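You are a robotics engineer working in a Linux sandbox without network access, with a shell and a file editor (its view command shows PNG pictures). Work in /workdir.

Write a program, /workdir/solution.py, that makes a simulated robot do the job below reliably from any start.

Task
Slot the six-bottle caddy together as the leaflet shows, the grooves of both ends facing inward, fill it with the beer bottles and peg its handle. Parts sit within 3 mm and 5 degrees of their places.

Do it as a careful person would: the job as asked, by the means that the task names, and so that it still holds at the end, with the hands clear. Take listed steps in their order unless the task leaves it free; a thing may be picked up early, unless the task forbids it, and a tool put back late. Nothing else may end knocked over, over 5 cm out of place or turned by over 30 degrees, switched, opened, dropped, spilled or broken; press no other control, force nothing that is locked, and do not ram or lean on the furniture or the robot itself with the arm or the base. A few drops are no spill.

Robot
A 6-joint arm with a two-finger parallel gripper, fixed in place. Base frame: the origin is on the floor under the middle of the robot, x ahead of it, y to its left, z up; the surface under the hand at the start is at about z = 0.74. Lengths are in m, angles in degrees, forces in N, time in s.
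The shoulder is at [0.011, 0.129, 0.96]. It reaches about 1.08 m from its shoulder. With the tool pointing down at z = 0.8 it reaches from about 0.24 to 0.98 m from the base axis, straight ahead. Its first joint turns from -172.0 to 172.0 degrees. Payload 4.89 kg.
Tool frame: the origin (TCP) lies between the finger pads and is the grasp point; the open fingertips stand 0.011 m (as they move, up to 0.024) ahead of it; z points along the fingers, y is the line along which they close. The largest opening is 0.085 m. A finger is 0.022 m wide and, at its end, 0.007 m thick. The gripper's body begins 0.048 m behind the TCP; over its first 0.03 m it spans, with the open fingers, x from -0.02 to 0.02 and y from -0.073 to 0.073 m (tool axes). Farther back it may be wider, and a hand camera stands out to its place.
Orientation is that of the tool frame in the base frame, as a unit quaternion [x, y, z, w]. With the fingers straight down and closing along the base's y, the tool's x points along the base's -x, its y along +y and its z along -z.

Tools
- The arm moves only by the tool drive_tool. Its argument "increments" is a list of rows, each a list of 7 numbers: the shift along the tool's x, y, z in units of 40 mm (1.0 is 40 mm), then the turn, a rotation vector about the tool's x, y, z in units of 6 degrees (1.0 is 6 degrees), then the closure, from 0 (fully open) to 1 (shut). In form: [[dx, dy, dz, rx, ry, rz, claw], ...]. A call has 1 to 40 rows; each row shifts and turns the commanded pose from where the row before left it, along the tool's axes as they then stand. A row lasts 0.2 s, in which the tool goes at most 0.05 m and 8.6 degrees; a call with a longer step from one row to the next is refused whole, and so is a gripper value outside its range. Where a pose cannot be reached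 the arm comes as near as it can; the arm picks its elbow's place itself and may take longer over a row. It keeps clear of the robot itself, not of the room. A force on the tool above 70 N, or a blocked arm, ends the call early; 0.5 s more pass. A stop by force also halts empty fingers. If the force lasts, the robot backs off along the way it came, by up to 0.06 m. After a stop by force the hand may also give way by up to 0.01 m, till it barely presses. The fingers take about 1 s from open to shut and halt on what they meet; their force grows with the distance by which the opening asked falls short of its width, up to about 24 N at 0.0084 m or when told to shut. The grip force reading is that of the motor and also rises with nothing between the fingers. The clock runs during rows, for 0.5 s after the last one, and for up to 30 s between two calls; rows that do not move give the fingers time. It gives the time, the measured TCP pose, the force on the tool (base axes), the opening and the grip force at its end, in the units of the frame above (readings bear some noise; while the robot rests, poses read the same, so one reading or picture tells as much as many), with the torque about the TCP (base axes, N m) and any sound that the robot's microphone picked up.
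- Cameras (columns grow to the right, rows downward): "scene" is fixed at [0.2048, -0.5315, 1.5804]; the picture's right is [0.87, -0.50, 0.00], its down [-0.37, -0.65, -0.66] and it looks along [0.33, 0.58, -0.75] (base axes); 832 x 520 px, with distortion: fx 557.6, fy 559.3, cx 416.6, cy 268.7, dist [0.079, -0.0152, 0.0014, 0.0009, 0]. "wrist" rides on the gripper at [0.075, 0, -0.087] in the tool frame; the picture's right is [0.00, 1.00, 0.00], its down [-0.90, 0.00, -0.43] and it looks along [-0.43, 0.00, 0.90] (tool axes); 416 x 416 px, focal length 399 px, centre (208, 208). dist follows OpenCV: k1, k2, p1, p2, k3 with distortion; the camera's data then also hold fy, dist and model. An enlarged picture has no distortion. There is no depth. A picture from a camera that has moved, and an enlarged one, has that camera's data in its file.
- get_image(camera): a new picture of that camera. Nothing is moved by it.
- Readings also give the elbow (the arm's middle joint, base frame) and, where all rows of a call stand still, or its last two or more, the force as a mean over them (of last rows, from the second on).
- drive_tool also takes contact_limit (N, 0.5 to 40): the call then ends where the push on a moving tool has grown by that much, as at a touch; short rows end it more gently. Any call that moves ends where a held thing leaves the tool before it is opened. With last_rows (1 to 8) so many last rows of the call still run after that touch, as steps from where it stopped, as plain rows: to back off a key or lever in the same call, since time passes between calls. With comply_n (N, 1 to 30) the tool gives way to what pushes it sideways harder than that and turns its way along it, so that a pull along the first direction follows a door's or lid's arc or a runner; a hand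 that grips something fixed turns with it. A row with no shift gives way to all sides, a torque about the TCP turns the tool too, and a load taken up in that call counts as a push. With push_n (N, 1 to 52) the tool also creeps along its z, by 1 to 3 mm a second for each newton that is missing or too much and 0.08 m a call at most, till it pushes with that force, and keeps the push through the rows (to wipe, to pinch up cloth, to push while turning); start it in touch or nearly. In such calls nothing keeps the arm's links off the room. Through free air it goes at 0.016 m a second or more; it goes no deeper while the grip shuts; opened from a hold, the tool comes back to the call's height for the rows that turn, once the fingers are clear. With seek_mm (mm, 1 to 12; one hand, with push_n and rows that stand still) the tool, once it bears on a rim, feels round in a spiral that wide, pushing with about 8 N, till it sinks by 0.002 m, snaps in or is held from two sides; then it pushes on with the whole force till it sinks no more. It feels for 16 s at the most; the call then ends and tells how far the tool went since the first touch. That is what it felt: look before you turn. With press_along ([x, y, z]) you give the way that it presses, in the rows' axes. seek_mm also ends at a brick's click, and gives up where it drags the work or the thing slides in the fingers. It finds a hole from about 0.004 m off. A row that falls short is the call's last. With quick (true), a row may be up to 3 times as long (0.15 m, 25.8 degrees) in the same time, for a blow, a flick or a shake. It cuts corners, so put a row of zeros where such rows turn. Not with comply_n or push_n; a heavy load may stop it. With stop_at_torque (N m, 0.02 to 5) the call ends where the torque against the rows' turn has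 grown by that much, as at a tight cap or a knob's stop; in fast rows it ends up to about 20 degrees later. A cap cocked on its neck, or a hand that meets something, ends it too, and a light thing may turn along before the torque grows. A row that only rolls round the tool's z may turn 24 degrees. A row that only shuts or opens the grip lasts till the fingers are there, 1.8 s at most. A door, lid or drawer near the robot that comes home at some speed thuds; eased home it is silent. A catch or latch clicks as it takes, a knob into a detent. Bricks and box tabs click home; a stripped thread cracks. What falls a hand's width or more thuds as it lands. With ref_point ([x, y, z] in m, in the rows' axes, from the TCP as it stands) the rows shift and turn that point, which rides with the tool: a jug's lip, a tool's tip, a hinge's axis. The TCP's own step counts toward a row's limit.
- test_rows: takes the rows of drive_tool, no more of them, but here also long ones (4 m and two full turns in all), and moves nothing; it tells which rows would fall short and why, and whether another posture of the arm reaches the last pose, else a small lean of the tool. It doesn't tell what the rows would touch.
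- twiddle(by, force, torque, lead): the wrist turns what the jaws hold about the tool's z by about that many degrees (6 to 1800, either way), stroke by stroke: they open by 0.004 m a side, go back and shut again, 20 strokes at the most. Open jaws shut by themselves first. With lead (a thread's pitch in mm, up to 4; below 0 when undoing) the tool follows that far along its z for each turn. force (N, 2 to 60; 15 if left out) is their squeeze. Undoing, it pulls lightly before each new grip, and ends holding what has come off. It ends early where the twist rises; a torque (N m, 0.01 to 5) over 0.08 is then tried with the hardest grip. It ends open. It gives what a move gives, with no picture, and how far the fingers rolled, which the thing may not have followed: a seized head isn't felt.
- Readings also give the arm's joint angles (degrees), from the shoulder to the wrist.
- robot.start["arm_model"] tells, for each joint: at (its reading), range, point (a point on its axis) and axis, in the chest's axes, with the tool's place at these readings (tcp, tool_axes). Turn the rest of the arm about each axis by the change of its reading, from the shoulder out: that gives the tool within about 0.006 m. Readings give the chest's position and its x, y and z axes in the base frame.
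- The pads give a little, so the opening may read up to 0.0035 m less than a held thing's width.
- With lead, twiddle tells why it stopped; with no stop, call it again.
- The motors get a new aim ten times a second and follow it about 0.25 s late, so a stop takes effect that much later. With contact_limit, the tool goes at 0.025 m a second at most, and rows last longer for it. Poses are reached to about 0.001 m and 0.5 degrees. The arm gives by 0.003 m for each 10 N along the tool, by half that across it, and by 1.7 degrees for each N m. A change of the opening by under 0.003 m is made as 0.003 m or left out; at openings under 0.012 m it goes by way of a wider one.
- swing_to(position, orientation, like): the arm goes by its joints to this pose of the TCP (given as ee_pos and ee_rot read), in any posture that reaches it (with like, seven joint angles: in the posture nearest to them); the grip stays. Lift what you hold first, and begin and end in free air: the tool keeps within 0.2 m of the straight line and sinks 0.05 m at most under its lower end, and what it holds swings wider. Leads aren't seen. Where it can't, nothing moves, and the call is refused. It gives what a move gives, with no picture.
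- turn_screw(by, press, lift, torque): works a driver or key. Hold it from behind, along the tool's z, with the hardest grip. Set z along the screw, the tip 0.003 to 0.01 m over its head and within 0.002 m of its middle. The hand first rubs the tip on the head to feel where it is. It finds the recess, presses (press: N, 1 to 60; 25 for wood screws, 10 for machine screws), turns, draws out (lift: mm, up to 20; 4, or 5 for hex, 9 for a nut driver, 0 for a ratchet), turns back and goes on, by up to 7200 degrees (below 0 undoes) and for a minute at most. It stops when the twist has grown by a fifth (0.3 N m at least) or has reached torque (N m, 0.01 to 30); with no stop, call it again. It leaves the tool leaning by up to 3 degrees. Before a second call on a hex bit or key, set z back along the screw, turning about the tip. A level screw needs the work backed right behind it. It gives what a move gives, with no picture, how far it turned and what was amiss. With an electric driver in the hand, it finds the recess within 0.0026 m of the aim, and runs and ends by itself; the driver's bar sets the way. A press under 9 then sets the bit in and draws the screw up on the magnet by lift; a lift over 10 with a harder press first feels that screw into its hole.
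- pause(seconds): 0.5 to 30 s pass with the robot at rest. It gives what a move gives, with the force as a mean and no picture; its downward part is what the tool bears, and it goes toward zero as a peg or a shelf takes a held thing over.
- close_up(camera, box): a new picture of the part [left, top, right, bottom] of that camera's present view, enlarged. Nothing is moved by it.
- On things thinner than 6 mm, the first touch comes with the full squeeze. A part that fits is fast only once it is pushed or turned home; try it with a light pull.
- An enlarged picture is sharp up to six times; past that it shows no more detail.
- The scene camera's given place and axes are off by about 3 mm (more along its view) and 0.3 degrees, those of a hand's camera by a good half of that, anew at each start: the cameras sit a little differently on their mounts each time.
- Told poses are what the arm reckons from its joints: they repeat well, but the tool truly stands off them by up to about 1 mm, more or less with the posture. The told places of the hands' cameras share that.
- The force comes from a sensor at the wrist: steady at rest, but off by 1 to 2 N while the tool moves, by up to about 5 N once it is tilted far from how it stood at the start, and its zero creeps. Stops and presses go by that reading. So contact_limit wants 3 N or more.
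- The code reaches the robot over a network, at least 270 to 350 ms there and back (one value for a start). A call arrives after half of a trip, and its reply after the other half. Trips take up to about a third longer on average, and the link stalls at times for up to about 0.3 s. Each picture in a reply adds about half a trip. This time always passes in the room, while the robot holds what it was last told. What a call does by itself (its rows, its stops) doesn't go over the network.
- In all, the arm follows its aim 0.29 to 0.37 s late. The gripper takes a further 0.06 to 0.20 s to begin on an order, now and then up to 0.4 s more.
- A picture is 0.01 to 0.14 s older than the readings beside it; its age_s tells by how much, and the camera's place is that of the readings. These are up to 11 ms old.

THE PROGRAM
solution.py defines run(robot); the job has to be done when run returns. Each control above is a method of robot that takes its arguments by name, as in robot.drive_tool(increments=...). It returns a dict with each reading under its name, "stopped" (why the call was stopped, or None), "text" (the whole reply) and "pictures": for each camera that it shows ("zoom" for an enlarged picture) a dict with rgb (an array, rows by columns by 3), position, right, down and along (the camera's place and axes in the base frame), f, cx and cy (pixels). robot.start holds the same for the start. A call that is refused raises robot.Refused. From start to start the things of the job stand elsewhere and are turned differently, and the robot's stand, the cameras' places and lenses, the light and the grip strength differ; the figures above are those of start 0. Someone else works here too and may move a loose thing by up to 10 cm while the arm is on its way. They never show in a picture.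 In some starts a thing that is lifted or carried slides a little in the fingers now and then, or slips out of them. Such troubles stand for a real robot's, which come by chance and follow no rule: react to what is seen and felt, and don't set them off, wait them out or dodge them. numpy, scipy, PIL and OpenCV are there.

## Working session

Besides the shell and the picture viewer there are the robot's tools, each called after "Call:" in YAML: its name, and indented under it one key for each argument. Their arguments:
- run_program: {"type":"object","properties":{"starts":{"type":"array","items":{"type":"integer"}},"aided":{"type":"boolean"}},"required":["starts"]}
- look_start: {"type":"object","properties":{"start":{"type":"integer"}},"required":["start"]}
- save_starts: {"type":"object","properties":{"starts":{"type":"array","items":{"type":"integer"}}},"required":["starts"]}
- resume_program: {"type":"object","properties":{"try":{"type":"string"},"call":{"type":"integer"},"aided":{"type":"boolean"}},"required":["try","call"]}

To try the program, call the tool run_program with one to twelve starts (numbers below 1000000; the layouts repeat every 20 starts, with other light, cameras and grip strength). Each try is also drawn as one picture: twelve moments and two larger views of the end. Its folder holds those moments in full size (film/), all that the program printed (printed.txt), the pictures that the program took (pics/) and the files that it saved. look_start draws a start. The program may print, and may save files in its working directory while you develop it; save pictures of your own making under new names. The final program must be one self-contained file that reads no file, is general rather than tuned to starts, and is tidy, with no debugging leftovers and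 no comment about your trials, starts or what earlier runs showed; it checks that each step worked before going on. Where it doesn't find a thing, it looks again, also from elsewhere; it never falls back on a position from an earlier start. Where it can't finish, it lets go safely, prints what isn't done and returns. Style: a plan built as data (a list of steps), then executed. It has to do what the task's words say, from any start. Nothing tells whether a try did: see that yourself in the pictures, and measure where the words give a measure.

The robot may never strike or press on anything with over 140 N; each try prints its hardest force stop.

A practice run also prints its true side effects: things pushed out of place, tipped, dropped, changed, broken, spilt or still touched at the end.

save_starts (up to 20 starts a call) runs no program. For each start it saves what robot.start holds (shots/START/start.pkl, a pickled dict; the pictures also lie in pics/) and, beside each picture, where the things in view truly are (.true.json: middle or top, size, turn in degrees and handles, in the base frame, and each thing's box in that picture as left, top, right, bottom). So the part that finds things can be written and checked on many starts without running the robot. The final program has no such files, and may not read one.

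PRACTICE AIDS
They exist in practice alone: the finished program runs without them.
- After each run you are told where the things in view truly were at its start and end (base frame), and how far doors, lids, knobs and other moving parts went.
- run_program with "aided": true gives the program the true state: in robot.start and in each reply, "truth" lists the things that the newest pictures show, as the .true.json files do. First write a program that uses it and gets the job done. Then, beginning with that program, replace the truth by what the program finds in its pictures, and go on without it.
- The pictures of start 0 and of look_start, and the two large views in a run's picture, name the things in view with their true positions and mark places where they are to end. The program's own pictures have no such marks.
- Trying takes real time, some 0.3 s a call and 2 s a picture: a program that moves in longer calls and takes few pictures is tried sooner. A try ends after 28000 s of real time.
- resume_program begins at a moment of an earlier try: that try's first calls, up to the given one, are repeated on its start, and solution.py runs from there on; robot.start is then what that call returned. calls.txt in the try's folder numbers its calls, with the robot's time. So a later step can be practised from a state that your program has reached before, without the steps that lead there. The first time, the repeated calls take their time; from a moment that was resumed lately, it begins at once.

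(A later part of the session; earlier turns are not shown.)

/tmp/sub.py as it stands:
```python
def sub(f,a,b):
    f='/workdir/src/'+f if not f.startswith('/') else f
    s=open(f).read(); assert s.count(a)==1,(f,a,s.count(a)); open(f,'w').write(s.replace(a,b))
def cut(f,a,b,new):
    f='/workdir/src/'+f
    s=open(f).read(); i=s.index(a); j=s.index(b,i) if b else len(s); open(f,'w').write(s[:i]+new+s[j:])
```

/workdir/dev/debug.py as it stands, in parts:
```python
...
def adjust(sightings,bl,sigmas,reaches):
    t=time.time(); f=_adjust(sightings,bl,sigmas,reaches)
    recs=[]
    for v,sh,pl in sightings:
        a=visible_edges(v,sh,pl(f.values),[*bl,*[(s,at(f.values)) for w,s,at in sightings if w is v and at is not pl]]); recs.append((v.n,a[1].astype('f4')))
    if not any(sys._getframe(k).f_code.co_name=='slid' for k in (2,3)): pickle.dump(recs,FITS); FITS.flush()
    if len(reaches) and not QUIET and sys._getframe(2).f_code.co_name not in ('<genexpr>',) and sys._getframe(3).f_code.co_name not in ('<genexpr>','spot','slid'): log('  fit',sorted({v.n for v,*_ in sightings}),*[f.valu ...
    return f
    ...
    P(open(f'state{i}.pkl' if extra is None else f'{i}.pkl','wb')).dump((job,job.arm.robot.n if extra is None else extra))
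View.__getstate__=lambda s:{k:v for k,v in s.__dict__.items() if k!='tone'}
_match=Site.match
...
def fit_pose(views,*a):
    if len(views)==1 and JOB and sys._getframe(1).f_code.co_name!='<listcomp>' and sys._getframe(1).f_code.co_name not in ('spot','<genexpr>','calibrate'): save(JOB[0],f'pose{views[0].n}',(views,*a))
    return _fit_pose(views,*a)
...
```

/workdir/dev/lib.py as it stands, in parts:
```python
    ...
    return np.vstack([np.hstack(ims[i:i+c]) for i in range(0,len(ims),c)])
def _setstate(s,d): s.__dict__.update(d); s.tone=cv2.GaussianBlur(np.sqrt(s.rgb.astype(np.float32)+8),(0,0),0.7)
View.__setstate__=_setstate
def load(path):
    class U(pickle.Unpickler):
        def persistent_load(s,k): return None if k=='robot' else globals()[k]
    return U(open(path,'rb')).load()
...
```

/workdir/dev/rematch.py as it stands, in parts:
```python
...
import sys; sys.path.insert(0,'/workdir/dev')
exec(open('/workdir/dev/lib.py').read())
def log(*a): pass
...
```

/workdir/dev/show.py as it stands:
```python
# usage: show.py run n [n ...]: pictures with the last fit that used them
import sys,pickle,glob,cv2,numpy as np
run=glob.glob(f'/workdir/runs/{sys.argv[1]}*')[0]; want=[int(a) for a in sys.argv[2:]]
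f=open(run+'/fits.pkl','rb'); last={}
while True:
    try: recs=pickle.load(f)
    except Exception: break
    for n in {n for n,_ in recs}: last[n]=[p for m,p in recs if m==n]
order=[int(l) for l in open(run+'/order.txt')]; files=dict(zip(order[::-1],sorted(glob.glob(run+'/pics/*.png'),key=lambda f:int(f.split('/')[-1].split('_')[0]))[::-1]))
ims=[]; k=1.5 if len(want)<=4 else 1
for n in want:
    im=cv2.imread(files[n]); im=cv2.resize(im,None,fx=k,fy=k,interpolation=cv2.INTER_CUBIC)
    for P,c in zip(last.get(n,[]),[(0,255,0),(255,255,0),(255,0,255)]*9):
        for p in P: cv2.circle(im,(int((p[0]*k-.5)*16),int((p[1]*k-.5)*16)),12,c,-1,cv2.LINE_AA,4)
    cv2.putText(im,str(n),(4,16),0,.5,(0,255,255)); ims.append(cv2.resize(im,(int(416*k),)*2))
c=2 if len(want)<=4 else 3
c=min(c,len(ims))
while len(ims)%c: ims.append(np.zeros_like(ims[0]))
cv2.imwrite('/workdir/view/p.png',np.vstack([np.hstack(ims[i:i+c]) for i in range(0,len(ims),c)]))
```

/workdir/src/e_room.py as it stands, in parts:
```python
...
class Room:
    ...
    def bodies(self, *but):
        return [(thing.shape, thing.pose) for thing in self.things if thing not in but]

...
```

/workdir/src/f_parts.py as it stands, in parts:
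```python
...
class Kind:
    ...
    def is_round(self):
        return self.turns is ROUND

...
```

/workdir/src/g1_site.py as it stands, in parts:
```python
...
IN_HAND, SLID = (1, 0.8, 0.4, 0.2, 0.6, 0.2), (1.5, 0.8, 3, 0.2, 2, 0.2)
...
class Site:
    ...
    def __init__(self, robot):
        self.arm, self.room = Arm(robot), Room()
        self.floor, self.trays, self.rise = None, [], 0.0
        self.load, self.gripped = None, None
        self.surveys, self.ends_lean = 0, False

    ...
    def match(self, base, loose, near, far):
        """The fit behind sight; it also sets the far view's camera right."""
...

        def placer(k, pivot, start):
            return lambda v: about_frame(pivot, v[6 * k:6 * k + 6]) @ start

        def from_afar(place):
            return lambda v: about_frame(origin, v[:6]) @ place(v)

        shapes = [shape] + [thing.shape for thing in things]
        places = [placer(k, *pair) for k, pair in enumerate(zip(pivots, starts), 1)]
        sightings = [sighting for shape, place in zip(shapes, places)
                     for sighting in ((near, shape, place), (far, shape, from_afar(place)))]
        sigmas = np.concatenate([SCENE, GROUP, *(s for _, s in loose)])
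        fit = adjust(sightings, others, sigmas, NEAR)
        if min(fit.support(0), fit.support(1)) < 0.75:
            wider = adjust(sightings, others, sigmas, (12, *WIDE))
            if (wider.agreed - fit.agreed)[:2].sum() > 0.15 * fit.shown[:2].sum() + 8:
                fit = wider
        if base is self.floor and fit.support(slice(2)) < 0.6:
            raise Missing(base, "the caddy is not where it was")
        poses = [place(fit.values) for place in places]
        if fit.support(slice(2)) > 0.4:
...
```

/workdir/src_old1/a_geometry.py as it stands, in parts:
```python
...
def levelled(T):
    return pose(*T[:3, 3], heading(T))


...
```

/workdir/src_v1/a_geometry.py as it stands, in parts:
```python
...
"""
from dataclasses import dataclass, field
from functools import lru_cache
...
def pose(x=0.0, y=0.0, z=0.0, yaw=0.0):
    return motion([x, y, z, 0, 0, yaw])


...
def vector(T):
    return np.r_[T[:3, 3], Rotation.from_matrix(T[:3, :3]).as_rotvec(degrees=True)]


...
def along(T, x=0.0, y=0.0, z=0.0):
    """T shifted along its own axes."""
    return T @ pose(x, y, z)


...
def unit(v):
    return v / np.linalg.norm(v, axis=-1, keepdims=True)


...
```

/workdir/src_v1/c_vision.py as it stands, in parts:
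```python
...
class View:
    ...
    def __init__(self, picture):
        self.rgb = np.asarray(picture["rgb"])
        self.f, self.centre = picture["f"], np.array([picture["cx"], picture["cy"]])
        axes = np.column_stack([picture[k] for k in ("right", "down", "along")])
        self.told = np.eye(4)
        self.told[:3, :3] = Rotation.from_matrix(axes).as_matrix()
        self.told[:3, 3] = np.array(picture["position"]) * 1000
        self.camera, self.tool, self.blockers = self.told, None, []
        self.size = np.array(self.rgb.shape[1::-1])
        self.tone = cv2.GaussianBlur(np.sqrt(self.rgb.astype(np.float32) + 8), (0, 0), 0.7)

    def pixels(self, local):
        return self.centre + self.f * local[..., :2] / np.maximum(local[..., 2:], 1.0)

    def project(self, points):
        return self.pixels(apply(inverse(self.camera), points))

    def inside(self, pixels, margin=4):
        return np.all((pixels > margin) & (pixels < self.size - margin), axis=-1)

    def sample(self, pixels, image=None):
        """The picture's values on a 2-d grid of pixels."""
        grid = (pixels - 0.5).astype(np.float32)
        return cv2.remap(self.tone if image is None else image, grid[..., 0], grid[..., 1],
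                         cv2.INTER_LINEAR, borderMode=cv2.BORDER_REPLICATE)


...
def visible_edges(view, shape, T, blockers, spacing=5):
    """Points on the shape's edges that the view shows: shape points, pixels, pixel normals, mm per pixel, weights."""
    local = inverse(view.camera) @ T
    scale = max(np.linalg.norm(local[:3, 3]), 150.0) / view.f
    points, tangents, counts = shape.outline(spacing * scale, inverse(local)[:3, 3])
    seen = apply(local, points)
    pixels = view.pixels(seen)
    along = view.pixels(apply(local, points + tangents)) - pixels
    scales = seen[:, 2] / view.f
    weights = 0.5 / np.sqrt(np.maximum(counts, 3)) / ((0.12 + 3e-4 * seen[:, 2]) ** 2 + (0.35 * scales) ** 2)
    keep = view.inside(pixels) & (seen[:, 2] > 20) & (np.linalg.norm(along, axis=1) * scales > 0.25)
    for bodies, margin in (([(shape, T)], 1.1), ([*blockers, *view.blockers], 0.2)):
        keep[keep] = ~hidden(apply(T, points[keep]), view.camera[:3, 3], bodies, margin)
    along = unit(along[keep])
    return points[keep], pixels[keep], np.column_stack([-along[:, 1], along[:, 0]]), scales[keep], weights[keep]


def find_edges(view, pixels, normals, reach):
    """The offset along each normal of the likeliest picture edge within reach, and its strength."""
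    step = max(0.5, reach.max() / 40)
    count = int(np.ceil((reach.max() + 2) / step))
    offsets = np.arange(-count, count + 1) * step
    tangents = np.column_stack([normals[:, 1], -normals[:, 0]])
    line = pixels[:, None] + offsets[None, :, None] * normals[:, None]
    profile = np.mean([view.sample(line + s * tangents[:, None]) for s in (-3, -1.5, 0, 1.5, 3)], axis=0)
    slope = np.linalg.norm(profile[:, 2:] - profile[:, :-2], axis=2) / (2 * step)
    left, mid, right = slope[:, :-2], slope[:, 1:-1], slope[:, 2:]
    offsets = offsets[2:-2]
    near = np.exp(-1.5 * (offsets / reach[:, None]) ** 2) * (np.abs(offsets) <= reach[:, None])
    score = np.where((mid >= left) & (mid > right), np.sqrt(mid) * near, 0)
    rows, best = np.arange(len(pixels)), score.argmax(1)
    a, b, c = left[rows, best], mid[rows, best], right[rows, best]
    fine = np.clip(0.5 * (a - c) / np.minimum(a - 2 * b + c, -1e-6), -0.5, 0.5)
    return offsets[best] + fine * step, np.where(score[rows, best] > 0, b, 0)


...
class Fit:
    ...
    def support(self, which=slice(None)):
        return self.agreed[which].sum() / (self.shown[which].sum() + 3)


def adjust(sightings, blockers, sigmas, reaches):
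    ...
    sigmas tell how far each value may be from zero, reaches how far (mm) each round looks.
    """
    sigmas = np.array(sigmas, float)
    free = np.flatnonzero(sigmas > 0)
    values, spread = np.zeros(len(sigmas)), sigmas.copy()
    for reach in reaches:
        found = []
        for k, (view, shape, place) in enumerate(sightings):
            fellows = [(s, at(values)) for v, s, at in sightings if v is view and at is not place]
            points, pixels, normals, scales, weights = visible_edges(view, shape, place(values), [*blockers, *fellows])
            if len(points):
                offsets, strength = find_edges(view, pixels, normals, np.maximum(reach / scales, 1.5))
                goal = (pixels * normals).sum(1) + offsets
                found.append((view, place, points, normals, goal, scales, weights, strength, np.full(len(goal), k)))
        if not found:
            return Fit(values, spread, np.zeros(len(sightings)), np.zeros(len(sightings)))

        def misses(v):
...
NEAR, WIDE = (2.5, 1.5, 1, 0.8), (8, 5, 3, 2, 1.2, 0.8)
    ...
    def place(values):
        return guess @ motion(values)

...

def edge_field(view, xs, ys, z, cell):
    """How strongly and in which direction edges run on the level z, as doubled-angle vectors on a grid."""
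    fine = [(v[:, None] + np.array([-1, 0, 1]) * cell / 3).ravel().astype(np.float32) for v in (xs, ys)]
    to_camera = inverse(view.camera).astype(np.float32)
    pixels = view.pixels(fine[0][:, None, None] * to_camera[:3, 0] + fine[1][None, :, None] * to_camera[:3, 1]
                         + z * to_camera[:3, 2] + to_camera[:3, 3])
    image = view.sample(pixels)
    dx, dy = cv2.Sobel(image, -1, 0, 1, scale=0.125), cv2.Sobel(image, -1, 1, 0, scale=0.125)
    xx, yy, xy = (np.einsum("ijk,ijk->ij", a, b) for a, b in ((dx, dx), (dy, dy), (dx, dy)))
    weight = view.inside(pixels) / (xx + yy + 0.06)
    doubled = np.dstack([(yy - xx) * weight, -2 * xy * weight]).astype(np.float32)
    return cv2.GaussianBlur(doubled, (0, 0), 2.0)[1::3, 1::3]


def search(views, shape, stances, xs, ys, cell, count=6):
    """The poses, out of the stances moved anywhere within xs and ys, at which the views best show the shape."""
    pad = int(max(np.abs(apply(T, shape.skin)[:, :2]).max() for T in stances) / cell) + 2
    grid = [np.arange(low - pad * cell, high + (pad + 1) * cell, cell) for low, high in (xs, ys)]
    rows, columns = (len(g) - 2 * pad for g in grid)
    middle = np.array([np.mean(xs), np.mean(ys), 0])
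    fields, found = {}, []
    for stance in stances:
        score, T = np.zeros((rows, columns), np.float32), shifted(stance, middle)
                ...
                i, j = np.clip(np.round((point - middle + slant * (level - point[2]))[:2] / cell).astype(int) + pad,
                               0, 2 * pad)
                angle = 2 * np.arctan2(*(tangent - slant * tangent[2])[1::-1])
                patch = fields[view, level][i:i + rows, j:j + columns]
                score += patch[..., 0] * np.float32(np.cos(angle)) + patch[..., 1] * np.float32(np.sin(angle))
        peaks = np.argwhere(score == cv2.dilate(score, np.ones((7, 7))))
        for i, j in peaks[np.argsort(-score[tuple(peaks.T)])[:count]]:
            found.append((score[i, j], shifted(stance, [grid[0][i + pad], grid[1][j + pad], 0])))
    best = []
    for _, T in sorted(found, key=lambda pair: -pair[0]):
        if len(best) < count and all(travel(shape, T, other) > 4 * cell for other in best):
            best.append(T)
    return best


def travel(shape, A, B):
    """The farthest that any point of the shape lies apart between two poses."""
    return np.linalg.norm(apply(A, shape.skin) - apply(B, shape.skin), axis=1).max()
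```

```bash
cd /workdir; cp -r src src_030; cat > /tmp/e.py <<'E'
exec(open('/tmp/sub.py').read())
sub('a_geometry.py','from dataclasses import','from copy import copy\nfrom dataclasses import')
sub('c_vision.py','''(0, 0), 0.7)

    def pixels(''','''(0, 0), 0.7)
        self.layers = [self.tone]

    def since(self, earlier):
        """This view without the edges that an earlier picture of the same place has too."""
        view = copy(self)
        view.layers = [self.tone] + ([self.tone - earlier.tone] if earlier else [])
        return view

    def pixels(''')
sub('c_vision.py','''    """Points on the shape's edges that the view shows: shape points, pixels, pixel normals, mm per pixel, weights."""''',
'''    """The edge points that the view shows, with their pixels, pixel normals, mm per pixel, weights and tangents."""''')
sub('c_vision.py','''    along = unit(along[keep])
    return points[keep], pixels[keep], np.column_stack([-along[:, 1], along[:, 0]]), scales[keep], weights[keep]
''','''    normals = unit(along[keep])[:, ::-1] * [-1, 1]
    return points[keep], pixels[keep], normals, scales[keep], weights[keep], tangents[keep]
''')
sub('c_vision.py','''    profile = np.mean([view.sample(line + s * tangents[:, None]) for s in (-3, -1.5, 0, 1.5, 3)], axis=0)
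    slope = np.linalg.norm(profile[:, 2:] - profile[:, :-2], axis=2) / (2 * step)
''','''    profiles = np.mean([[view.sample(line + s * tangents[:, None], layer) for layer in view.layers]
                        for s in (-3, -1.5, 0, 1.5, 3)], axis=0)
    slope = np.linalg.norm(profiles[:, :, 2:] - profiles[:, :, :-2], axis=3).min(0) / (2 * step)
''')
sub('c_vision.py','''if v is view and at is not place]
            points, pixels, normals, scales, weights = visible_edges(view, shape, place(values), [*blockers, *fellows])''',
'''if v.rgb is view.rgb and at is not place]
            points, pixels, normals, scales, weights, _ = visible_edges(view, shape, place(values), [*blockers, *fellows])''')
cut('c_vision.py','def edge_field(','def search(','''def edge_directions(layers, blur):
    """How strongly and in which direction edges run that all layers have, as doubled-angle vectors."""
    slopes = np.array([[cv2.Sobel(layer, -1, k, 1 - k, scale=0.125) for k in (0, 1)] for layer in layers])
    (xx, xy), (_, yy) = np.einsum("aijk,bijk->abij", slopes[0], slopes[0])
    energy = (slopes ** 2).sum((1, 4)).min(0)
    weight = energy / (energy + 0.06) / (xx + yy + 1e-6)
    return cv2.GaussianBlur(np.dstack([(yy - xx) * weight, -2 * xy * weight]), (0, 0), blur)


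def apart(shape, poses, distance, count):
    """The first few of the poses that lie well apart."""
    chosen = []
    for T in poses:
        if len(chosen) < count and all(travel(shape, T, other) > distance for other in chosen):
            chosen.append(T)
    return chosen


def scour(views, shape, guess, spans, sigmas, blockers=(), pivot=None):
    """Fits of the shape at the likeliest poses within those spans of guess, which are taken like the sigmas."""
    pivot, rng, models = levelled(guess) if pivot is None else pivot, np.random.default_rng(0), []
    for view in views:
        points, _, _, scales, _, tangents = visible_edges(view, shape, guess, blockers, 8)
        if len(points):
            field = edge_directions(view.layers, 1.1 / scales.mean())
            models.append((view, np.stack([points, points + tangents]), field))
    tries = np.zeros((1, 6))
    for share in (1, 0.15, 0.05):
        jitter = rng.uniform(-share, share, (6000, 6)) * spans
        tries = np.r_[tries, np.clip(rng.choice(tries, len(jitter)) + jitter, -np.array(spans), spans)]
        moves = np.tile(np.eye(4), (len(tries), 1, 1))
        moves[:, :3, :3], moves[:, :3, 3] = Rotation.from_rotvec(np.radians(tries[:, 3:])).as_matrix(), tries[:, :3]
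        poses, scores = pivot @ moves @ inverse(pivot) @ guess, np.zeros(len(tries))
        for view, points, field in models:
            local = inverse(view.camera) @ poses
            here, ahead = view.pixels(points[:, None] @ local[:, :3, :3].transpose(0, 2, 1) + local[:, None, :3, 3])
            angle = 2 * np.arctan2(*np.moveaxis(ahead - here, 2, 0))
            scores += (view.sample(here, field) * np.dstack([np.cos(angle), np.sin(angle)])).sum((1, 2))
        order = np.argsort(-scores)[:150]
        tries = tries[order]
    return [fit_pose(views, shape, T, sigmas, blockers, NEAR[1:], pivot) for T in apart(shape, poses[order], 2, 4)]


def edge_field(view, xs, ys, z, cell):
    """The edge directions on the level z, on a grid."""
    fine = [(v[:, None] + np.array([-1, 1]) * cell / 4).ravel().astype(np.float32) for v in (xs, ys)]
    to_camera = inverse(view.camera).astype(np.float32)
    pixels = view.pixels(fine[0][:, None, None] * to_camera[:3, 0] + fine[1][None, :, None] * to_camera[:3, 1]
                         + z * to_camera[:3, 2] + to_camera[:3, 3])
    field = edge_directions([view.sample(pixels, layer) for layer in view.layers], 1.2) * view.inside(pixels)[..., None]
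    return cv2.resize(field, (len(ys), len(xs)), interpolation=cv2.INTER_AREA)


''')
sub('c_vision.py','''    best = []
    for _, T in sorted(found, key=first, reverse=True):
        if len(best) < count and all(travel(shape, T, other) > 4 * cell for other in best):
            best.append(T)
    return best
''','''    return apart(shape, [T for _, T in sorted(found, key=first, reverse=True)], 4 * cell, count)
''')
sub('/workdir/dev/lib.py','(0,0),0.7)\n','(0,0),0.7); s.layers=[s.tone]\n')
sub('/workdir/dev/debug.py',"if k!='tone'}","if k not in ('tone','layers')}\ndef _setstate(s,d): s.__dict__.update(d); s.tone=cv2.GaussianBlur(np.sqrt(s.rgb.astype(np.float32)+8),(0,0),0.7); s.layers=[s.tone]\nView.__setstate__=_setstate")
sub('/workdir/dev/debug.py',"if w is v and at","if w.rgb is v.rgb and at")

sub('g1_site.py','''        self.load, self.gripped = None, None
''','''        self.load, self.gripped, self.backdrop = None, None, None
''')
sub('g1_site.py','''        places = [placer(k, *pair) for k, pair in enumerate(zip(pivots, starts), 1)]
        sightings = [sighting for shape, place in zip(shapes, places)
                     for sighting in ((near, shape, place), (far, shape, from_afar(place)))]
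''','''        places = [placer(k, *pair) for k, pair in enumerate(zip(pivots, starts), 1)]
        fars = [far] * len(things) + [far.since(self.load and self.backdrop)]
        sightings = [sighting for shape, place, view in zip(shapes, places, fars)
                     for sighting in ((near, shape, place), (view, shape, from_afar(place)))]
''')
E
python3 /tmp/e.py
cat > dev/holdtest.py <<'E'
# replays the in-hand matches of old runs with a warped backdrop; prints what scour finds
exec(open('/workdir/dev/lib.py').read())
import re
sys.path.insert(0,'/workdir/dev'); from truth import records
def log(*a): pass
def warped(e,s):
    grid=np.dstack(np.meshgrid(*(np.arange(n)+.5 for n in s.size)))
    ways=np.dstack([(grid-s.centre)/s.f,np.ones(grid.shape[:2])])@s.told[:3,:3].T@e.told[:3,:3]
    b=copy(s); b.tone=e.sample(e.pixels(1000*ways)); return b
def rel(job,T,g): return vector(inverse(pose(z=14))@inverse(job.arm.pose)@T@inverse(g)@pose(z=14))[[0,2,4]]
def episodes(run):
    R=glob.glob(f'/workdir/runs/{run}*')[0]+'/'; back=None; k=0
    for n in sorted(int(re.findall(r'match(\d+)',f)[0]) for f in glob.glob(R+'match*.pkl')):
        job,(base,loose,near,far)=load(R+f'match{n}.pkl')
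        if not job.load:
            k=0
            if base is job.floor: back=far
            continue
        job.backdrop=back and warped(back,far); k+=1
        yield n,k,job,base,loose,near,far
if __name__=='__main__':
  for run in sys.argv[1:]:
    for n,k,job,base,loose,near,far in episodes(run):
        if k==1: g=job.load[1] if travel(job.load[0].shape,job.load[1],job.gripped)<2.4 else job.gripped; cur=g
        job.gripped=cur
        try: job.match(base,loose,near,far)
        except Trouble as e: print(n,e); continue
        part,pads=job.load[0],job.arm.pads(); views=near,far.since(job.backdrop); others=job.room.bodies(part)
        now=fit_pose(views,part.shape,part.pose,IN_HAND,others,NEAR[-1:],pads)
        t=time.time(); fits=scour(views,part.shape,part.pose,(60 if k==1 and not part.kind.is_round() else 5,0,16,0,20,0),SLID,others,pads); t=time.time()-t
        gain=lambda f:f.agreed[1]-now.agreed[1]+.7*min(0,f.agreed[0]-now.agreed[0])
        best=max(fits,key=gain)
        print(run[-2:],n,k,part.kind.name[:5],'now',rel(job,now.pose,g),'%.2f %.2f/%d'%(now.support(0),now.support(1),now.shown[1]),'best',rel(job,best.pose,g),'%.2f %.2f'%(best.support(0),best.support(1)),'gain %.0f trav %.1f %.1fs'%(gain(best),travel(part.shape,best.pose,now.pose),t))
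        if k==1: cur=inverse(job.arm.pose)@(best if gain(best)>0 else now).pose
        elif gain(best)>8+.12*now.shown[1] and travel(part.shape,best.pose,now.pose)>2.5: cur=inverse(job.arm.pose)@best.pose; print('  ^ SLID')
E
python3 dev/holdtest.py 030_start47
```

```text
47 37 1 end now [-0.22  0.27  0.13] 0.95 0.98/235 best [-0.3   0.38  0.18] 0.96 0.98 gain 1 trav 0.2 0.6s
47 41 2 end now [-0.19  0.37  0.14] 0.96 0.91/231 best [-0.19  0.37  0.14] 0.96 0.90 gain -3 trav 0.0 0.4s
47 67 1 end now [-0.25  0.12  0.18] 0.96 0.98/176 best [-0.25  0.12  0.18] 0.96 0.98 gain 0 trav 0.0 0.5s
47 71 2 end now [-0.29  0.17  0.26] 0.96 0.98/262 best [-0.29  0.18  0.26] 0.96 0.98 gain 1 trav 0.0 0.5s
47 91 1 maple now [-0.1   0.03  0.11] 0.93 0.96/115 best [-0.12 -0.01  0.14] 0.95 0.96 gain 0 trav 0.1 0.3s
47 95 2 maple now [-0.08 -0.    0.08] 0.96 0.95/73 best [-0.13 -0.03  0.15] 0.96 0.92 gain -6 trav 0.2 0.2s
47 122 1 maple now [-0.07  0.26  0.2 ] 0.94 0.95/136 best [-0.03  0.5   0.06] 0.95 0.96 gain 2 trav 0.4 0.3s
47 126 2 maple now [-0.02  0.57  0.01] 0.96 0.93/112 best [-0.04  0.6   0.02] 0.95 0.94 gain 1 trav 0.1 0.3s
47 150 1 red s now [-1.55  0.16  0.44] 0.96 0.94/115 best [-1.59  0.16  0.45] 0.96 0.95 gain 1 trav 0.0 0.3s
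47 154 2 red s now [-1.51  0.2   0.18] 0.96 0.96/73 best [-1.48  0.4   0.06] 0.96 0.96 gain 0 trav 0.4 0.2s
47 167 3 red s now [-1.79  0.14  0.47] 0.92 0.74/73 best [-1.49  0.49 -0.57] 0.96 0.96 gain 16 trav 2.0 0.2s
47 188 1 red s now [-1.63 -0.01  0.03] 0.96 0.93/135 best [-1.66 -0.04  0.02] 0.96 0.91 gain -2 trav 0.1 0.3s
47 192 2 red s now [-1.64 -0.01 -0.12] 0.96 0.86/104 best [-3.3  -0.01 -0.23] 0.95 0.94 gain 7 trav 1.7 0.3s
47 206 3 red s now [-1.76  0.   -0.29] 0.96 0.97/104 best [-1.7   0.17 -0.5 ] 0.96 0.97 gain 2 trav 0.4 0.3s
47 216 4 red s now [-2.03 -0.03 -0.16] 0.96 0.54/104 best [-1.59  0.13 -1.6 ] 0.96 0.96 gain 49 trav 3.1 0.3s
  ^ SLID
47 231 5 red s now [-1.66  0.2  -1.44] 0.96 0.65/108 best [-1.22 -0.19 -4.07] 0.96 0.97 gain 37 trav 6.4 0.3s
  ^ SLID
47 242 6 red s now [-1.22 -0.13 -4.05] 0.96 0.97/110 best [-1.21 -0.09 -4.05] 0.96 0.97 gain 0 trav 0.0 0.3s
47 253 7 red s now [-1.3  -0.19 -4.17] 0.95 0.32/140 best [ -0.05  -1.57 -19.09] 0.96 0.98 gain 93 trav 35.4 0.4s
  ^ SLID
47 257 8 red s now [  0.55  -1.5  -19.07] 0.96 0.97/115 best [  0.55  -1.44 -19.08] 0.96 0.97 gain -1 trav 0.1 0.3s
47 275 9 red s now [  0.54  -1.45 -18.8 ] 0.96 0.98/144 best [  0.48  -1.45 -18.8 ] 0.96 0.98 gain 0 trav 0.1 0.3s
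47 279 10 red s now [  0.51  -1.54 -18.81] 0.96 0.95/114 best [  0.51  -1.53 -18.8 ] 0.96 0.95 gain 0 trav 0.0 0.3s
47 291 11 red s now [  0.46  -1.48 -19.08] 0.96 0.98/144 best [  0.46  -1.45 -19.09] 0.96 0.98 gain -1 trav 0.0 0.3s
47 295 12 red s now [  0.49  -1.56 -19.13] 0.96 0.97/115 best [  0.5   -1.53 -19.14] 0.96 0.97 gain 0 trav 0.0 0.3s
47 313 13 red s now [  0.52  -1.48 -19.25] 0.96 0.98/144 best [  0.01  -1.66 -19.27] 0.96 0.98 gain 0 trav 0.6 0.3s
47 317 14 red s now [  0.51  -1.56 -19.22] 0.96 0.97/115 best [  0.53  -1.57 -19.26] 0.96 0.97 gain 0 trav 0.1 0.3s
```

```bash
cd /workdir; sed -i 's/elif gain(best)>8+.12\*now.shown\[1\] and travel(part.shape,best.pose,now.pose)>2.5:/elif gain(best)>8+.08*now.shown[1]:/' dev/holdtest.py; export OMP_NUM_THREADS=1 OPENBLAS_NUM_THREADS=1; (python3 dev/holdtest.py 030_start40 030_start41 030_start42 030_start43 030_start44 > /tmp/h1.txt 2>&1 &  python3 dev/holdtest.py 030_start45 030_start46 030_start48 030_start49 030_start53 030_start57 > /tmp/h2.txt 2>&1; wait); wc -l /tmp/h?.txt; cat /tmp/h1.txt /tmp/h2.txt | awk '{for(i=1;i<=NF;i++) if($i=="gain") g=$(i+1); if($0~/SLID/){next}; if(g>7) print}' | sed -E 's/ +/ /g; s/\[ /[/g; s/ [0-9.]+s$//' | grep -v bottl | head -70
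```

```text
  324 /tmp/h1.txt
  387 /tmp/h2.txt
  711 total
40 72 1 end now [1.96 0.52 -1.18] 0.93 0.63/167 best [-0.48 4.96 0.33] 0.93 0.79 gain 23 trav 6.9
40 76 2 end now [-1.39 5.18 0.03] 0.94 0.85/335 best [-1.55 5.46 0.16] 0.95 0.88 gain 13 trav 0.5
40 111 5 end now [-0.42 4.97 -0.26] 0.91 0.93/340 best [-1.4 4.87 -1.76] 0.95 0.93 gain 8 trav 6.0
40 126 6 end now [-1.34 4.76 0.69] 0.83 0.82/335 best [-1.75 3.55 -1.21] 0.93 0.83 gain 8 trav 7.2
40 166 11 end now [-0.63 4.93 0.68] 0.89 0.87/330 best [-1.55 2.93 -2.74] 0.95 0.87 gain 10 trav 13.0
40 174 12 end now [-0.89 4.93 0.35] 0.82 0.87/330 best [-1.57 2.94 -2.7 ] 0.96 0.92 gain 23 trav 11.6
40 183 13 end now [-0.96 4.97 0.36] 0.87 0.83/333 best [-1.43 2.8 -2.58] 0.93 0.86 gain 16 trav 11.2
40 187 14 end now [-0.95 4.96 0.41] 0.83 0.85/332 best [-1.47 2.84 -2.59] 0.93 0.90 gain 25 trav 11.4
40 202 15 end now [-1.54 4.71 0.88] 0.90 0.89/334 best [-1.64 2.76 -1.36] 0.96 0.91 gain 10 trav 8.5
40 213 16 end now [-2.12 4.62 0.24] 0.86 0.48/170 best [-1.55 2.59 -1.34] 0.94 0.77 gain 50 trav 5.9
40 407 2 maple now [0.01 0.02 -0.09] 0.97 0.64/174 best [0.04 -0.06 -0.09] 0.97 0.75 gain 18 trav 0.1
40 472 1 short now [-0.29 -0.06 0.05] 0.95 0.47/105 best [-0.48 0.95 -0.22] 0.97 0.94 gain 50 trav 1.4
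41 92 1 maple now [-0.27 0.23 0.13] 0.93 0.70/125 best [-0.39 1.29 0.27] 0.95 0.92 gain 31 trav 1.4
41 147 1 red s now [-0.22 0.16 0.54] 0.95 0.79/125 best [-0.15 0.83 0.2 ] 0.96 0.98 gain 25 trav 1.1
41 184 1 red s now [1. 0.06 0.55] 0.96 0.64/158 best [1.08 1.19 0.18] 0.96 0.98 gain 54 trav 1.6
41 188 2 red s now [1.07 1.16 0.24] 0.96 0.77/129 best [1.11 0.02 0.18] 0.96 0.87 gain 13 trav 1.3
41 210 1 maple now [0.01 0.21 0.1 ] 0.94 0.64/125 best [-0.06 1.33 0.19] 0.93 0.88 gain 34 trav 1.3
41 214 2 maple now [0.06 1.26 0.02] 0.97 0.90/116 best [0.06 1. -0.01] 0.97 0.97 gain 8 trav 0.3
41 234 1 maple now [-0.17 0.1 -0.03] 0.95 0.39/157 best [-0.35 2.21 0.21] 0.94 0.88 gain 79 trav 2.7
41 265 2 long now [-0.16 0.04 0.63] 0.83 0.67/174 best [-0.46 1.74 -0.21] 0.88 0.83 gain 16 trav 3.5
41 277 4 long now [0.42 0.45 0.94] 0.96 0.79/139 best [-0.24 1.35 0.24] 0.96 0.85 gain 8 trav 2.6
41 285 5 long now [0.44 0.42 1. ] 0.95 0.78/138 best [-0.14 1.21 0.38] 0.96 0.88 gain 15 trav 2.3
41 291 6 long now [0.4 0.43 0.99] 0.96 0.83/138 best [-0.18 1.24 0.38] 0.96 0.91 gain 12 trav 2.3
41 297 7 long now [0.4 0.39 0.94] 0.96 0.71/137 best [-0.24 1.25 0.33] 0.96 0.92 gain 31 trav 2.4
41 375 1 short now [0.56 0.36 -0.02] 0.96 0.40/96 best [0.07 0.55 0.74] 0.95 0.52 gain 11 trav 1.0
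42 102 2 maple now [0.69 -0.01 -0.13] 0.94 0.88/92 best [-1.2 0.18 -0.23] 0.96 0.95 gain 8 trav 2.0
42 160 2 red s now [0.31 0.12 0.28] 0.91 0.75/88 best [-1.16 0.24 0.26] 0.94 0.96 gain 19 trav 1.5
42 195 2 red s now [0.24 -0.1 0.18] 0.89 0.37/125 best [-0.83 0.95 3.84] 0.88 0.98 gain 78 trav 9.4
42 243 1 maple now [0.14 -0.03 -0.01] 0.60 0.31/111 best [-8.66 -16.33 15.35] 0.82 0.60 gain 23 trav 37.5
42 394 1 short now [0.06 -0.03 -0. ] 0.88 0.48/96 best [3.86 2.36 -5.66] 0.97 0.95 gain 45 trav 10.0
42 581 28 short now [4.04 2.15 -5.48] 0.97 0.26/39 best [-0.33 2.73 -4.73] 0.93 0.88 gain 24 trav 4.8
42 588 29 short now [-0.84 2.72 -4.89] 0.93 0.30/34 best [3.9 2.17 -5.26] 0.97 0.79 gain 22 trav 4.9
43 260 1 long now [-0.05 0.29 0.55] 0.92 0.79/163 best [-0.55 0.72 0.48] 0.91 0.91 gain 19 trav 0.8
44 139 1 red s now [-0.79 -0.19 -0.02] 0.96 0.89/132 best [0.03 -0.31 0. ] 0.96 0.98 gain 9 trav 0.8
44 220 2 maple now [-2.06 -0.06 -0.12] 0.90 0.78/46 best [-0.85 2.06 1.54] 0.96 0.94 gain 9 trav 6.1
45 684 2 peg now [0.21 0.06 0.2 ] 0.81 0.20/12 best [0.86 -0.84 0.85] 0.79 0.81 gain 9 trav 1.5
46 177 1 red s now [-0.09 -0.26 -0.22] 0.97 0.81/132 best [-1.24 -0.69 -0. ] 0.96 0.96 gain 17 trav 1.4
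46 327 1 short now [-0.54 0.05 0.08] 0.77 0.68/85 best [-2.03 -0.34 0.36] 0.94 0.88 gain 17 trav 1.6
46 331 2 short now [-2.09 -0.27 0.19] 0.95 0.59/75 best [-1.13 0.69 -0.42] 0.95 0.75 gain 14 trav 1.9
46 357 1 short now [-0.46 0.14 -0.25] 0.89 0.49/98 best [-2.32 0.58 -0.15] 0.89 0.76 gain 26 trav 2.0
46 361 2 short now [-2.16 0.62 -0.19] 0.95 0.46/67 best [-0.78 1.04 -0.39] 0.94 0.59 gain 9 trav 1.5
46 367 3 short now [-2.41 0.66 -0.28] 0.95 0.19/23 best [0.14 0.78 -1.64] 0.93 0.51 gain 8 trav 3.1
48 178 1 red s now [0.02 0.01 -0.03] 0.97 0.84/119 best [-1.49 0.08 -0.03] 0.95 0.93 gain 10 trav 1.5
48 341 2 short now [-0.24 -0.28 -0.02] 0.92 0.57/99 best [0.31 0.55 -4.32] 0.97 0.92 gain 35 trav 7.7
48 664 3 handl now [0.66 -1.52 0.64] 0.95 0.84/179 best [0.59 -0.73 0.41] 0.95 0.90 gain 10 trav 1.1
49 36 1 end now [-0.5 0.13 -0.02] 0.95 0.79/261 best [-1.02 -0.08 0.22] 0.96 0.98 gain 48 trav 0.7
49 40 2 end now [-0.57 0.2 0.02] 0.96 0.82/281 best [-1.09 0.15 0.25] 0.96 0.98 gain 46 trav 0.7
49 84 1 maple now [0.08 -0.16 -0.12] 0.96 0.81/117 best [0. -0.42 0.07] 0.96 0.92 gain 10 trav 0.5
49 127 2 maple now [-0.07 -0.1 -0.05] 0.96 0.75/80 best [-1.83 0.07 -0.79] 0.96 0.95 gain 17 trav 2.5
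49 190 1 red s now [0.03 -0.19 -0.39] 0.96 0.48/127 best [-1.76 -1.41 0.07] 0.96 0.93 gain 55 trav 2.6
49 245 1 maple now [0.02 -0.08 -0.36] 0.96 0.57/127 best [-0.13 -0.83 0.08] 0.96 0.84 gain 30 trav 1.3
49 249 2 maple now [-0.13 -0.88 0.14] 0.96 0.78/80 best [-0.26 -1.9 0.51] 0.96 0.92 gain 10 trav 1.5
49 273 1 long now [-0.08 0.09 0. ] 0.84 0.56/165 best [0.31 -12.28 -2.55] 0.87 0.93 gain 34 trav 16.0
49 277 2 long now [1.58 -12.04 -2.42] 0.87 0.51/117 best [-1.81 -13.76 -3.36] 0.81 0.89 gain 49 trav 5.4
53 153 2 maple now [0.96 0.2 -0.04] 0.96 0.38/45 best [-0.28 2.04 3.94] 0.96 0.79 gain 31 trav 10.9
53 640 1 handl now [-0.27 0.12 0.04] 0.98 0.70/126 best [-0.92 -0.26 0.61] 0.98 0.86 gain 21 trav 1.7
53 650 3 handl now [-0.71 -0.24 0.5 ] 0.96 0.84/135 best [-0.45 0.79 0.02] 0.96 0.93 gain 12 trav 2.0
53 653 4 handl now [-0.92 -0.22 0.53] 0.96 0.78/135 best [-0.88 0.67 0.22] 0.96 0.86 gain 10 trav 1.5
53 666 1 handl now [-0.2 0.06 0.28] 0.94 0.76/129 best [-1.12 1.01 0.14] 0.94 0.85 gain 14 trav 1.6
53 690 4 handl now [-0.79 0.68 1. ] 0.93 0.76/100 best [-0.27 0.07 1.13] 0.93 0.90 gain 15 trav 1.1
53 727 9 handl now [-1.64 0.86 0.27] 0.97 0.59/96 best [-0.42 -0.56 1.06] 0.97 0.90 gain 33 trav 4.1
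57 36 1 end now [-0.13 0.25 0.08] 0.97 0.90/275 best [-0.32 0.52 0.15] 0.96 0.97 gain 17 trav 0.5
57 264 2 long now [1.05 0.8 0.09] 0.89 0.66/96 best [-0.04 2.72 -2.4 ] 0.91 0.92 gain 19 trav 7.4
```

```bash
cd /workdir; grep -E "  fit \[(2[0-9]|3[0-9]|4[0-9]|72|76)" runs/030_start40/log.txt | cut -c1-200; python3 dev/show.py 030_start40 24 41 73 77 2>&1 | tail -1; cat runs/030_start40/order.txt | head -30 | tr '\n' ' '
```

```text
  fit [24] [ 0.48 -0.15 -1.04  0.02  0.01  0.01] sup [0.54] [500] 0.2s
  fit [27, 28] [ 0.05 -0.32 -0.03  0.01  0.02  0.05] sup [0.85 0.87] [237 703] 0.1s
  fit [29] [-0.4  -0.21  0.13  0.    0.    0.27] sup [0.82] [122] 0.0s
  fit [31] [-0.25 -0.13  0.1   0.    0.    0.04] sup [0.9] [124] 0.0s
  fit [35, 36] [ 0.13 -0.08  0.09  0.   -0.01 -0.01] [-0.3   0.1   0.01 -0.01  0.03 -0.  ] sup [0.98 0.58 0.95 0.79] [247 438  87 331] 0.2s
  fit [35, 36] [ 0.13 -0.08  0.08  0.   -0.01 -0.01] [-0.3   0.1   0.01 -0.01  0.03 -0.01] sup [0.98 0.57 0.95 0.79] [247 438  87 329] 0.3s
  fit [39, 40] [-0.12  0.24  0.07 -0.   -0.   -0.  ] [-0.84  0.15 -0.21  0.    0.38  0.01] sup [0.98 0.42 0.95 0.98] [148 501  82 330] 0.4s
  fit [39, 40] [-0.06  0.25  0.06 -0.   -0.   -0.01] [-0.84  0.14 -0.21  0.01  0.39  0.02] sup [0.98 0.4  0.95 0.98] [148 494  82 330] 0.3s
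  fit [48, 49] [ 0.19 -0.35  0.15  0.   -0.01  0.18] [-0.3   0.07  0.01  0.01  0.01 -0.  ] sup [0.99 0.56 0.93 0.78] [248 434  87 330] 0.2s
  fit [48, 49] [ 0.19 -0.35  0.15  0.   -0.01  0.19] [-0.29  0.08  0.01  0.    0.01 -0.01] sup [0.99 0.56 0.94 0.8 ] [248 434  87 328] 0.3s
  fit [72, 73] [-0.73  0.59  0.18 -0.02 -0.02  0.09] [ 1.43  0.08  0.36 -0.01 -0.77  0.01] sup [0.9  0.89 0.9  0.61] [237 532  86 167] 0.2s
  fit [76, 77] [-0.21 -0.02 -0.1   0.   -0.04 -0.02] [ 1.51 -0.11  0.26  0.05 -0.16  0.05] sup [0.98 0.8  0.77 0.81] [147 925  83 318] 0.2s
  fit [202, 203] [ 0.03 -0.09 -0.12  0.   -0.03 -0.02] [ 0.93  0.11  0.29  0.17 -0.52  0.04] sup [0.98 0.8  0.86 0.9 ] [148 920  88 321] 0.3s
  fit [213, 214] [-0.67  0.08  0.13 -0.01 -0.04  0.16] [ 0.95  0.05  0.31 -0.04 -0.46  0.03] sup [0.9  0.91 0.9  0.28] [241 536  86 166] 0.2s
  fit [213, 214] [ 0.37  0.11  0.16 -0.01 -0.03 -0.06] [-0.52  0.    0.03  0.01 -0.6   0.  ] sup [0.88 0.94 0.92 0.66] [240 536  83 167] 0.2s
  fit [217, 218] [ 0.3  -0.26 -0.08  0.   -0.04 -0.05] [-0.23  0.12  0.1   0.17 -0.25  0.04] sup [0.84 0.81 0.93 0.9 ] [176 923  84 318] 0.3s
  fit [226, 227] [-0.02 -0.06  0.06  0.01 -0.04 -0.  ] [-0.46  1.9   0.06 -0.03 -0.03 -0.1 ] sup [0.98 0.83 0.84 0.89] [189 920 120 458] 0.3s
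  fit [231, 232] [ 0.09  0.34  0.15  0.01  0.   -0.01] sup [0.99 0.81] [291 598] 0.3s
  fit [233] [-0.41  0.02  0.03  0.    0.    0.02] sup [0.98] [166] 0.1s
  fit [235] [-0.22  0.1  -0.06  0.    0.    0.  ] sup [0.98] [135] 0.0s
  fit [239, 240] [ 0.14  0.26  0.43  0.   -0.01 -0.08] [-0.26 -0.29  0.13 -0.    0.04 -0.04] sup [0.9  0.9  0.96 0.88] [ 328 1066   76  133] 0.3s
  fit [243, 244] [-0.04 -0.25  0.32  0.01 -0.02  0.04] [-0.2  -0.3   0.14 -0.    0.07 -0.03] sup [0.97 0.87 0.96 0.71] [ 173 1363   78  143] 0.3s
  fit [252, 253] [-0.05 -0.29  0.19  0.03 -0.02 -0.  ] [ 0.   -0.08 -0.07  0.   -0.    0.1 ] sup [0.93 0.86 0.98 0.97] [ 185 1278  162  138] 0.3s
  fit [255, 256] [-0.3  -0.09  0.4   0.02  0.01  0.  ] sup [0.99 0.79] [309 575] 0.1s
  fit [257] [-0.21 -0.04  0.02  0.    0.    0.02] sup [0.98] [168] 0.1s
  fit [259] [ 0.01 -0.01 -0.05  0.    0.    0.  ] sup [0.98] [133] 0.0s
  fit [263, 264] [ 0.25  0.69  0.03  0.01 -0.01  0.21] [ 0.04 -0.34  0.07 -0.01  0.01 -0.02] sup [0.95 0.91 0.96 0.97] [ 405 1271   76  183] 0.3s
  fit [267, 268] [-0.17 -0.31 -0.25  0.02 -0.02 -0.18] [ 0.03 -0.14 -0.   -0.    0.04 -0.03] sup [0.98 0.87 0.96 0.94] [ 184 1144   73  171] 0.3s
  fit [288, 289] [ 0.28 -0.01 -0.68  0.03 -0.03  0.17] [ 0.    0.24  0.03 -0.    0.   -0.1 ] sup [0.89 0.92 0.97 0.93] [ 182 1001  154  148] 0.3s
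  fit [291, 292] [ 0.52  0.1   0.65  0.03  0.01 -0.06] sup [0.98 0.81] [205 515] 0.1s
  fit [293] [-0.76 -0.18  0.02  0.    0.   -0.09] sup [0.97] [166] 0.0s
  fit [295] [-0.19 -0.01 -0.04  0.    0.   -0.01] sup [0.98] [133] 0.0s
  fit [311] [-0.92 -0.4  -0.06  0.    0.    0.03] sup [0.98] [170] 0.1s
  fit [313] [-0.02 -0.06 -0.08  0.    0.   -0.03] sup [0.97] [133] 0.0s
  fit [317, 318] [-0.17 -0.02  0.2  -0.01 -0.02 -0.17] [ 0.9  -0.23  0.11 -0.01  0.19 -0.05] sup [0.91 0.92 0.95 0.93] [ 406 1192   74  133] 0.3s
  fit [321, 322] [-0.1  -0.13  0.01  0.03 -0.02  0.02] [-0.92 -0.32  0.03 -0.    0.04 -0.01] sup [0.98 0.92 0.96 0.96] [ 194 1526   75  137] 0.3s
  fit [332, 333] [-0.08 -0.13  0.32  0.04 -0.02  0.07] [ 0.   -0.02 -0.04  0.    0.    0.1 ] sup [0.93 0.91 0.92 0.97] [ 263 1430  158  140] 0.3s
  fit [335, 336] [ 0.46 -0.01 -0.08  0.01  0.01 -0.03] sup [0.99 0.76] [249 502] 0.1s
  fit [337] [-0.51  0.01 -0.04  0.    0.   -0.  ] sup [0.98] [168] 0.0s
  fit [339] [ 0.15  0.25 -0.08  0.    0.    0.02] sup [0.98] [133] 0.0s
  fit [343, 344] [ 0.22  0.49 -0.13  0.04 -0.03  0.07] [ 0.08 -0.43 -0.05 -0.    0.06  0.01] sup [0.91 0.91 0.95 0.97] [ 411 1431   79  183] 0.3s
  fit [347, 348] [-0.15 -0.1  -0.32  0.01 -0.01 -0.19] [ 0.06 -0.07 -0.11  0.01 -0.14 -0.03] sup [0.94 0.91 0.92 0.81] [ 184 1257   73  160] 0.3s
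  fit [362, 363] [ 0.27 -0.12 -0.53  0.02 -0.03  0.21] [ 0.    0.13  0.08 -0.    0.   -0.13] sup [0.96 0.89 0.98 0.98] [ 284 1118  160  148] 0.3s
  fit [365, 366] [-0.01  0.1  -0.11  0.01  0.01  0.01] sup [0.97 0.74] [250 502] 0.2s
  fit [365, 366] [-0.02  0.1  -0.11  0.01  0.01  0.01] sup [0.98 0.74] [250 502] 0.3s
  fit [367] [-0.39 -0.01  0.03  0.    0.    0.02] sup [0.98] [170] 0.0s
  fit [369] [ 0.01  0.15 -0.06  0.    0.    0.  ] sup [0.97] [131] 0.0s
  fit [373, 374] [-0.14 -0.09  0.32 -0.01 -0.02 -0.14] [ 0.13 -0.32  0.11 -0.    0.13  0.  ] sup [0.92 0.93 0.96 0.88] [ 385 1265   76  133] 0.3s
  fit [377, 378] [-0.14 -0.01  0.1   0.02 -0.01 -0.07] [ 0.1  -0.26  0.04 -0.    0.05 -0.02] sup [0.98 0.92 0.96 0.96] [ 192 1591   72  142] 0.4s
  fit [392, 393] [-0.04 -0.04  0.11  0.02 -0.02  0.1 ] [ 0.    0.   -0.03  0.    0.   -0.1 ] sup [0.91 0.91 0.98 0.68] [ 284 1493  162  142] 0.3s
  fit [395, 396] [0.39 0.28 0.11 0.01 0.01 0.01] sup [0.98 0.76] [184 492] 0.1s
  fit [397] [-0.91 -0.01 -0.02  0.    0.   -0.02] sup [0.98] [168] 0.0s
  fit [399] [-0.04 -0.02 -0.08  0.    0.    0.04] sup [0.97] [133] 0.0s
  fit [403, 404] [ 0.22  0.63 -0.15  0.03 -0.01  0.01] [ 0.32  0.07  0.01  0.    0.02 -0.04] sup [0.94 0.83 0.63 0.32] [ 401 1492   78  183] 1.0s
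  fit [403, 404] [-0.05  0.09 -0.1   0.01 -0.01 -0.05] [-0.02 -0.    0.07 -0.    0.02 -0.01] sup [0.92 0.89 0.92 0.91] [ 412 1418   97  187] 0.3s
  fit [407, 408] [-0.19 -0.32 -0.21  0.01 -0.   -0.11] [ 0.03  0.   -0.04  0.01 -0.06  0.  ] sup [0.95 0.89 0.97 0.67] [ 197 1318   96  174] 0.3s
  fit [428, 429] [ 0.24 -0.   -0.01  0.01 -0.02  0.18] [ 0.    0.52 -0.01  0.    0.   -0.15] sup [0.96 0.84 0.98 0.83] [ 353 1117  168  152] 0.4s
  fit [432, 433] [-0.97 -0.02  0.65  0.01  0.01 -0.03] sup [0.7  0.69] [292 345] 0.1s
  fit [432, 433] [-0.98 -0.08  0.75  0.01  0.01 -0.02] sup [0.69 0.77] [292 343] 0.1s
  fit [434] [-0.05  0.01  0.23  0.    0.    0.04] sup [0.94] [244] 0.0s
  fit [436] [-0.4  -0.28 -0.33  0.    0.   -0.03] sup [0.9] [224] 0.0s
  fit [440, 441] [-0.29  0.19 -0.06  0.01 -0.02 -0.04] [-0.5   0.09  0.14  0.01  0.67 -0.09] sup [0.86 0.86 0.89 0.6 ] [ 397 1227  134  207] 0.4s
  fit [444, 445] [ 0.51 -0.04  0.07  0.01 -0.03 -0.01] [-0.51  0.04  0.15 -0.01  0.66 -0.05] sup [0.87 0.87 0.9  0.58] [ 410 1303  123  210] 0.3s
  fit [450, 451] [-0.17 -0.42 -0.38  0.02 -0.02  0.05] [-0.36 -0.34  0.33  0.   -0.12  0.01] sup [0.97 0.85 0.91 0.95] [ 231 1330  136  147] 0.5s
  fit [459, 460] [ 0.06  0.07 -0.24 -0.01 -0.01 -0.09] [ 0.31 -0.08 -0.04  0.    0.    0.04] sup [0.94 0.84 0.92 0.94] [ 310 1447  246  156] 0.4s
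  fit [463, 464] [-0.1  -0.27  0.29  0.01  0.    0.14] sup [0.63 0.7 ] [148 236] 0.1s
  fit [463, 464] [ 0.05 -0.19  0.17 -0.01  0.01  0.27] sup [0.63 0.71] [147 235] 0.1s
  fit [465] [0.08 0.02 0.23 0.   0.   0.05] sup [0.96] [128] 0.0s
  fit [467] [-0.02 -0.4   0.14  0.    0.   -0.18] sup [0.98] [134] 0.0s
  fit [472, 473] [ 0.    0.2   0.22 -0.01 -0.04  0.25] [-0.25  0.04 -0.04  0.02  0.02 -0.03] sup [0.85 0.83 0.95 0.43] [ 549 1338   82  105] 0.3s
  fit [476, 477] [-0.37 -0.    0.07  0.   -0.03 -0.18] [-0.26 -0.33  0.02 -0.01 -0.01  0.04] sup [0.92 0.85 0.97 0.96] [ 542 1666   87  109] 0.5s
  fit [481, 482] [-0.09 -0.01 -0.12 -0.01 -0.02 -0.02] [-0.25 -0.36  0.04  0.01 -0.04  0.01] sup [0.94 0.84 0.97 0.95] [ 436 1624   87   56] 0.3s
  fit [488, 489] [-0.37  0.2  -0.27 -0.02 -0.01 -0.1 ] [-0.57  0.09  0.03  0.    0.    0.19] sup [0.91 0.85 0.96 0.85] [ 457 1656  120   62] 0.3s
  fit [491, 492] [ 0.14 -0.96  0.35 -0.01  0.   -0.19] sup [0.73 0.75] [183 246] 0.1s
  fit [491, 492] [ 0.08 -0.98  0.28  0.    0.01 -0.15] sup [0.73 0.93] [183 245] 0.1s
  fit [493] [1.46 0.01 0.07 0.   0.   0.02] sup [0.98] [128] 0.0s
  fit [495] [-0.3  -0.26 -0.11  0.    0.   -0.01] sup [0.98] [138] 0.0s
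2 4 6 8 10 12 14 16 18 20 22 24 27 28 29 31 35 36 39 40 41 42 45 46 48 49 52 53 60 61 
```

```bash
cd /workdir; sed -i 's/ims.append(cv2.resize(im,(int(416\*k),)\*2))/s=416*k\/im.shape[0] if im.shape[0]==im.shape[1] else 416*k*1.3\/im.shape[1]; im=cv2.resize(im,None,fx=s,fy=s,interpolation=cv2.INTER_AREA); cv=np.zeros((int(416*k)+1,int(416*k*1.3)+2,3),np.uint8); cv[:im.shape[0],:im.shape[1]]=im; ims.append(cv)/' dev/show.py; python3 dev/show.py 030_start40 24 40 73 77
```

```text
(no output)
```

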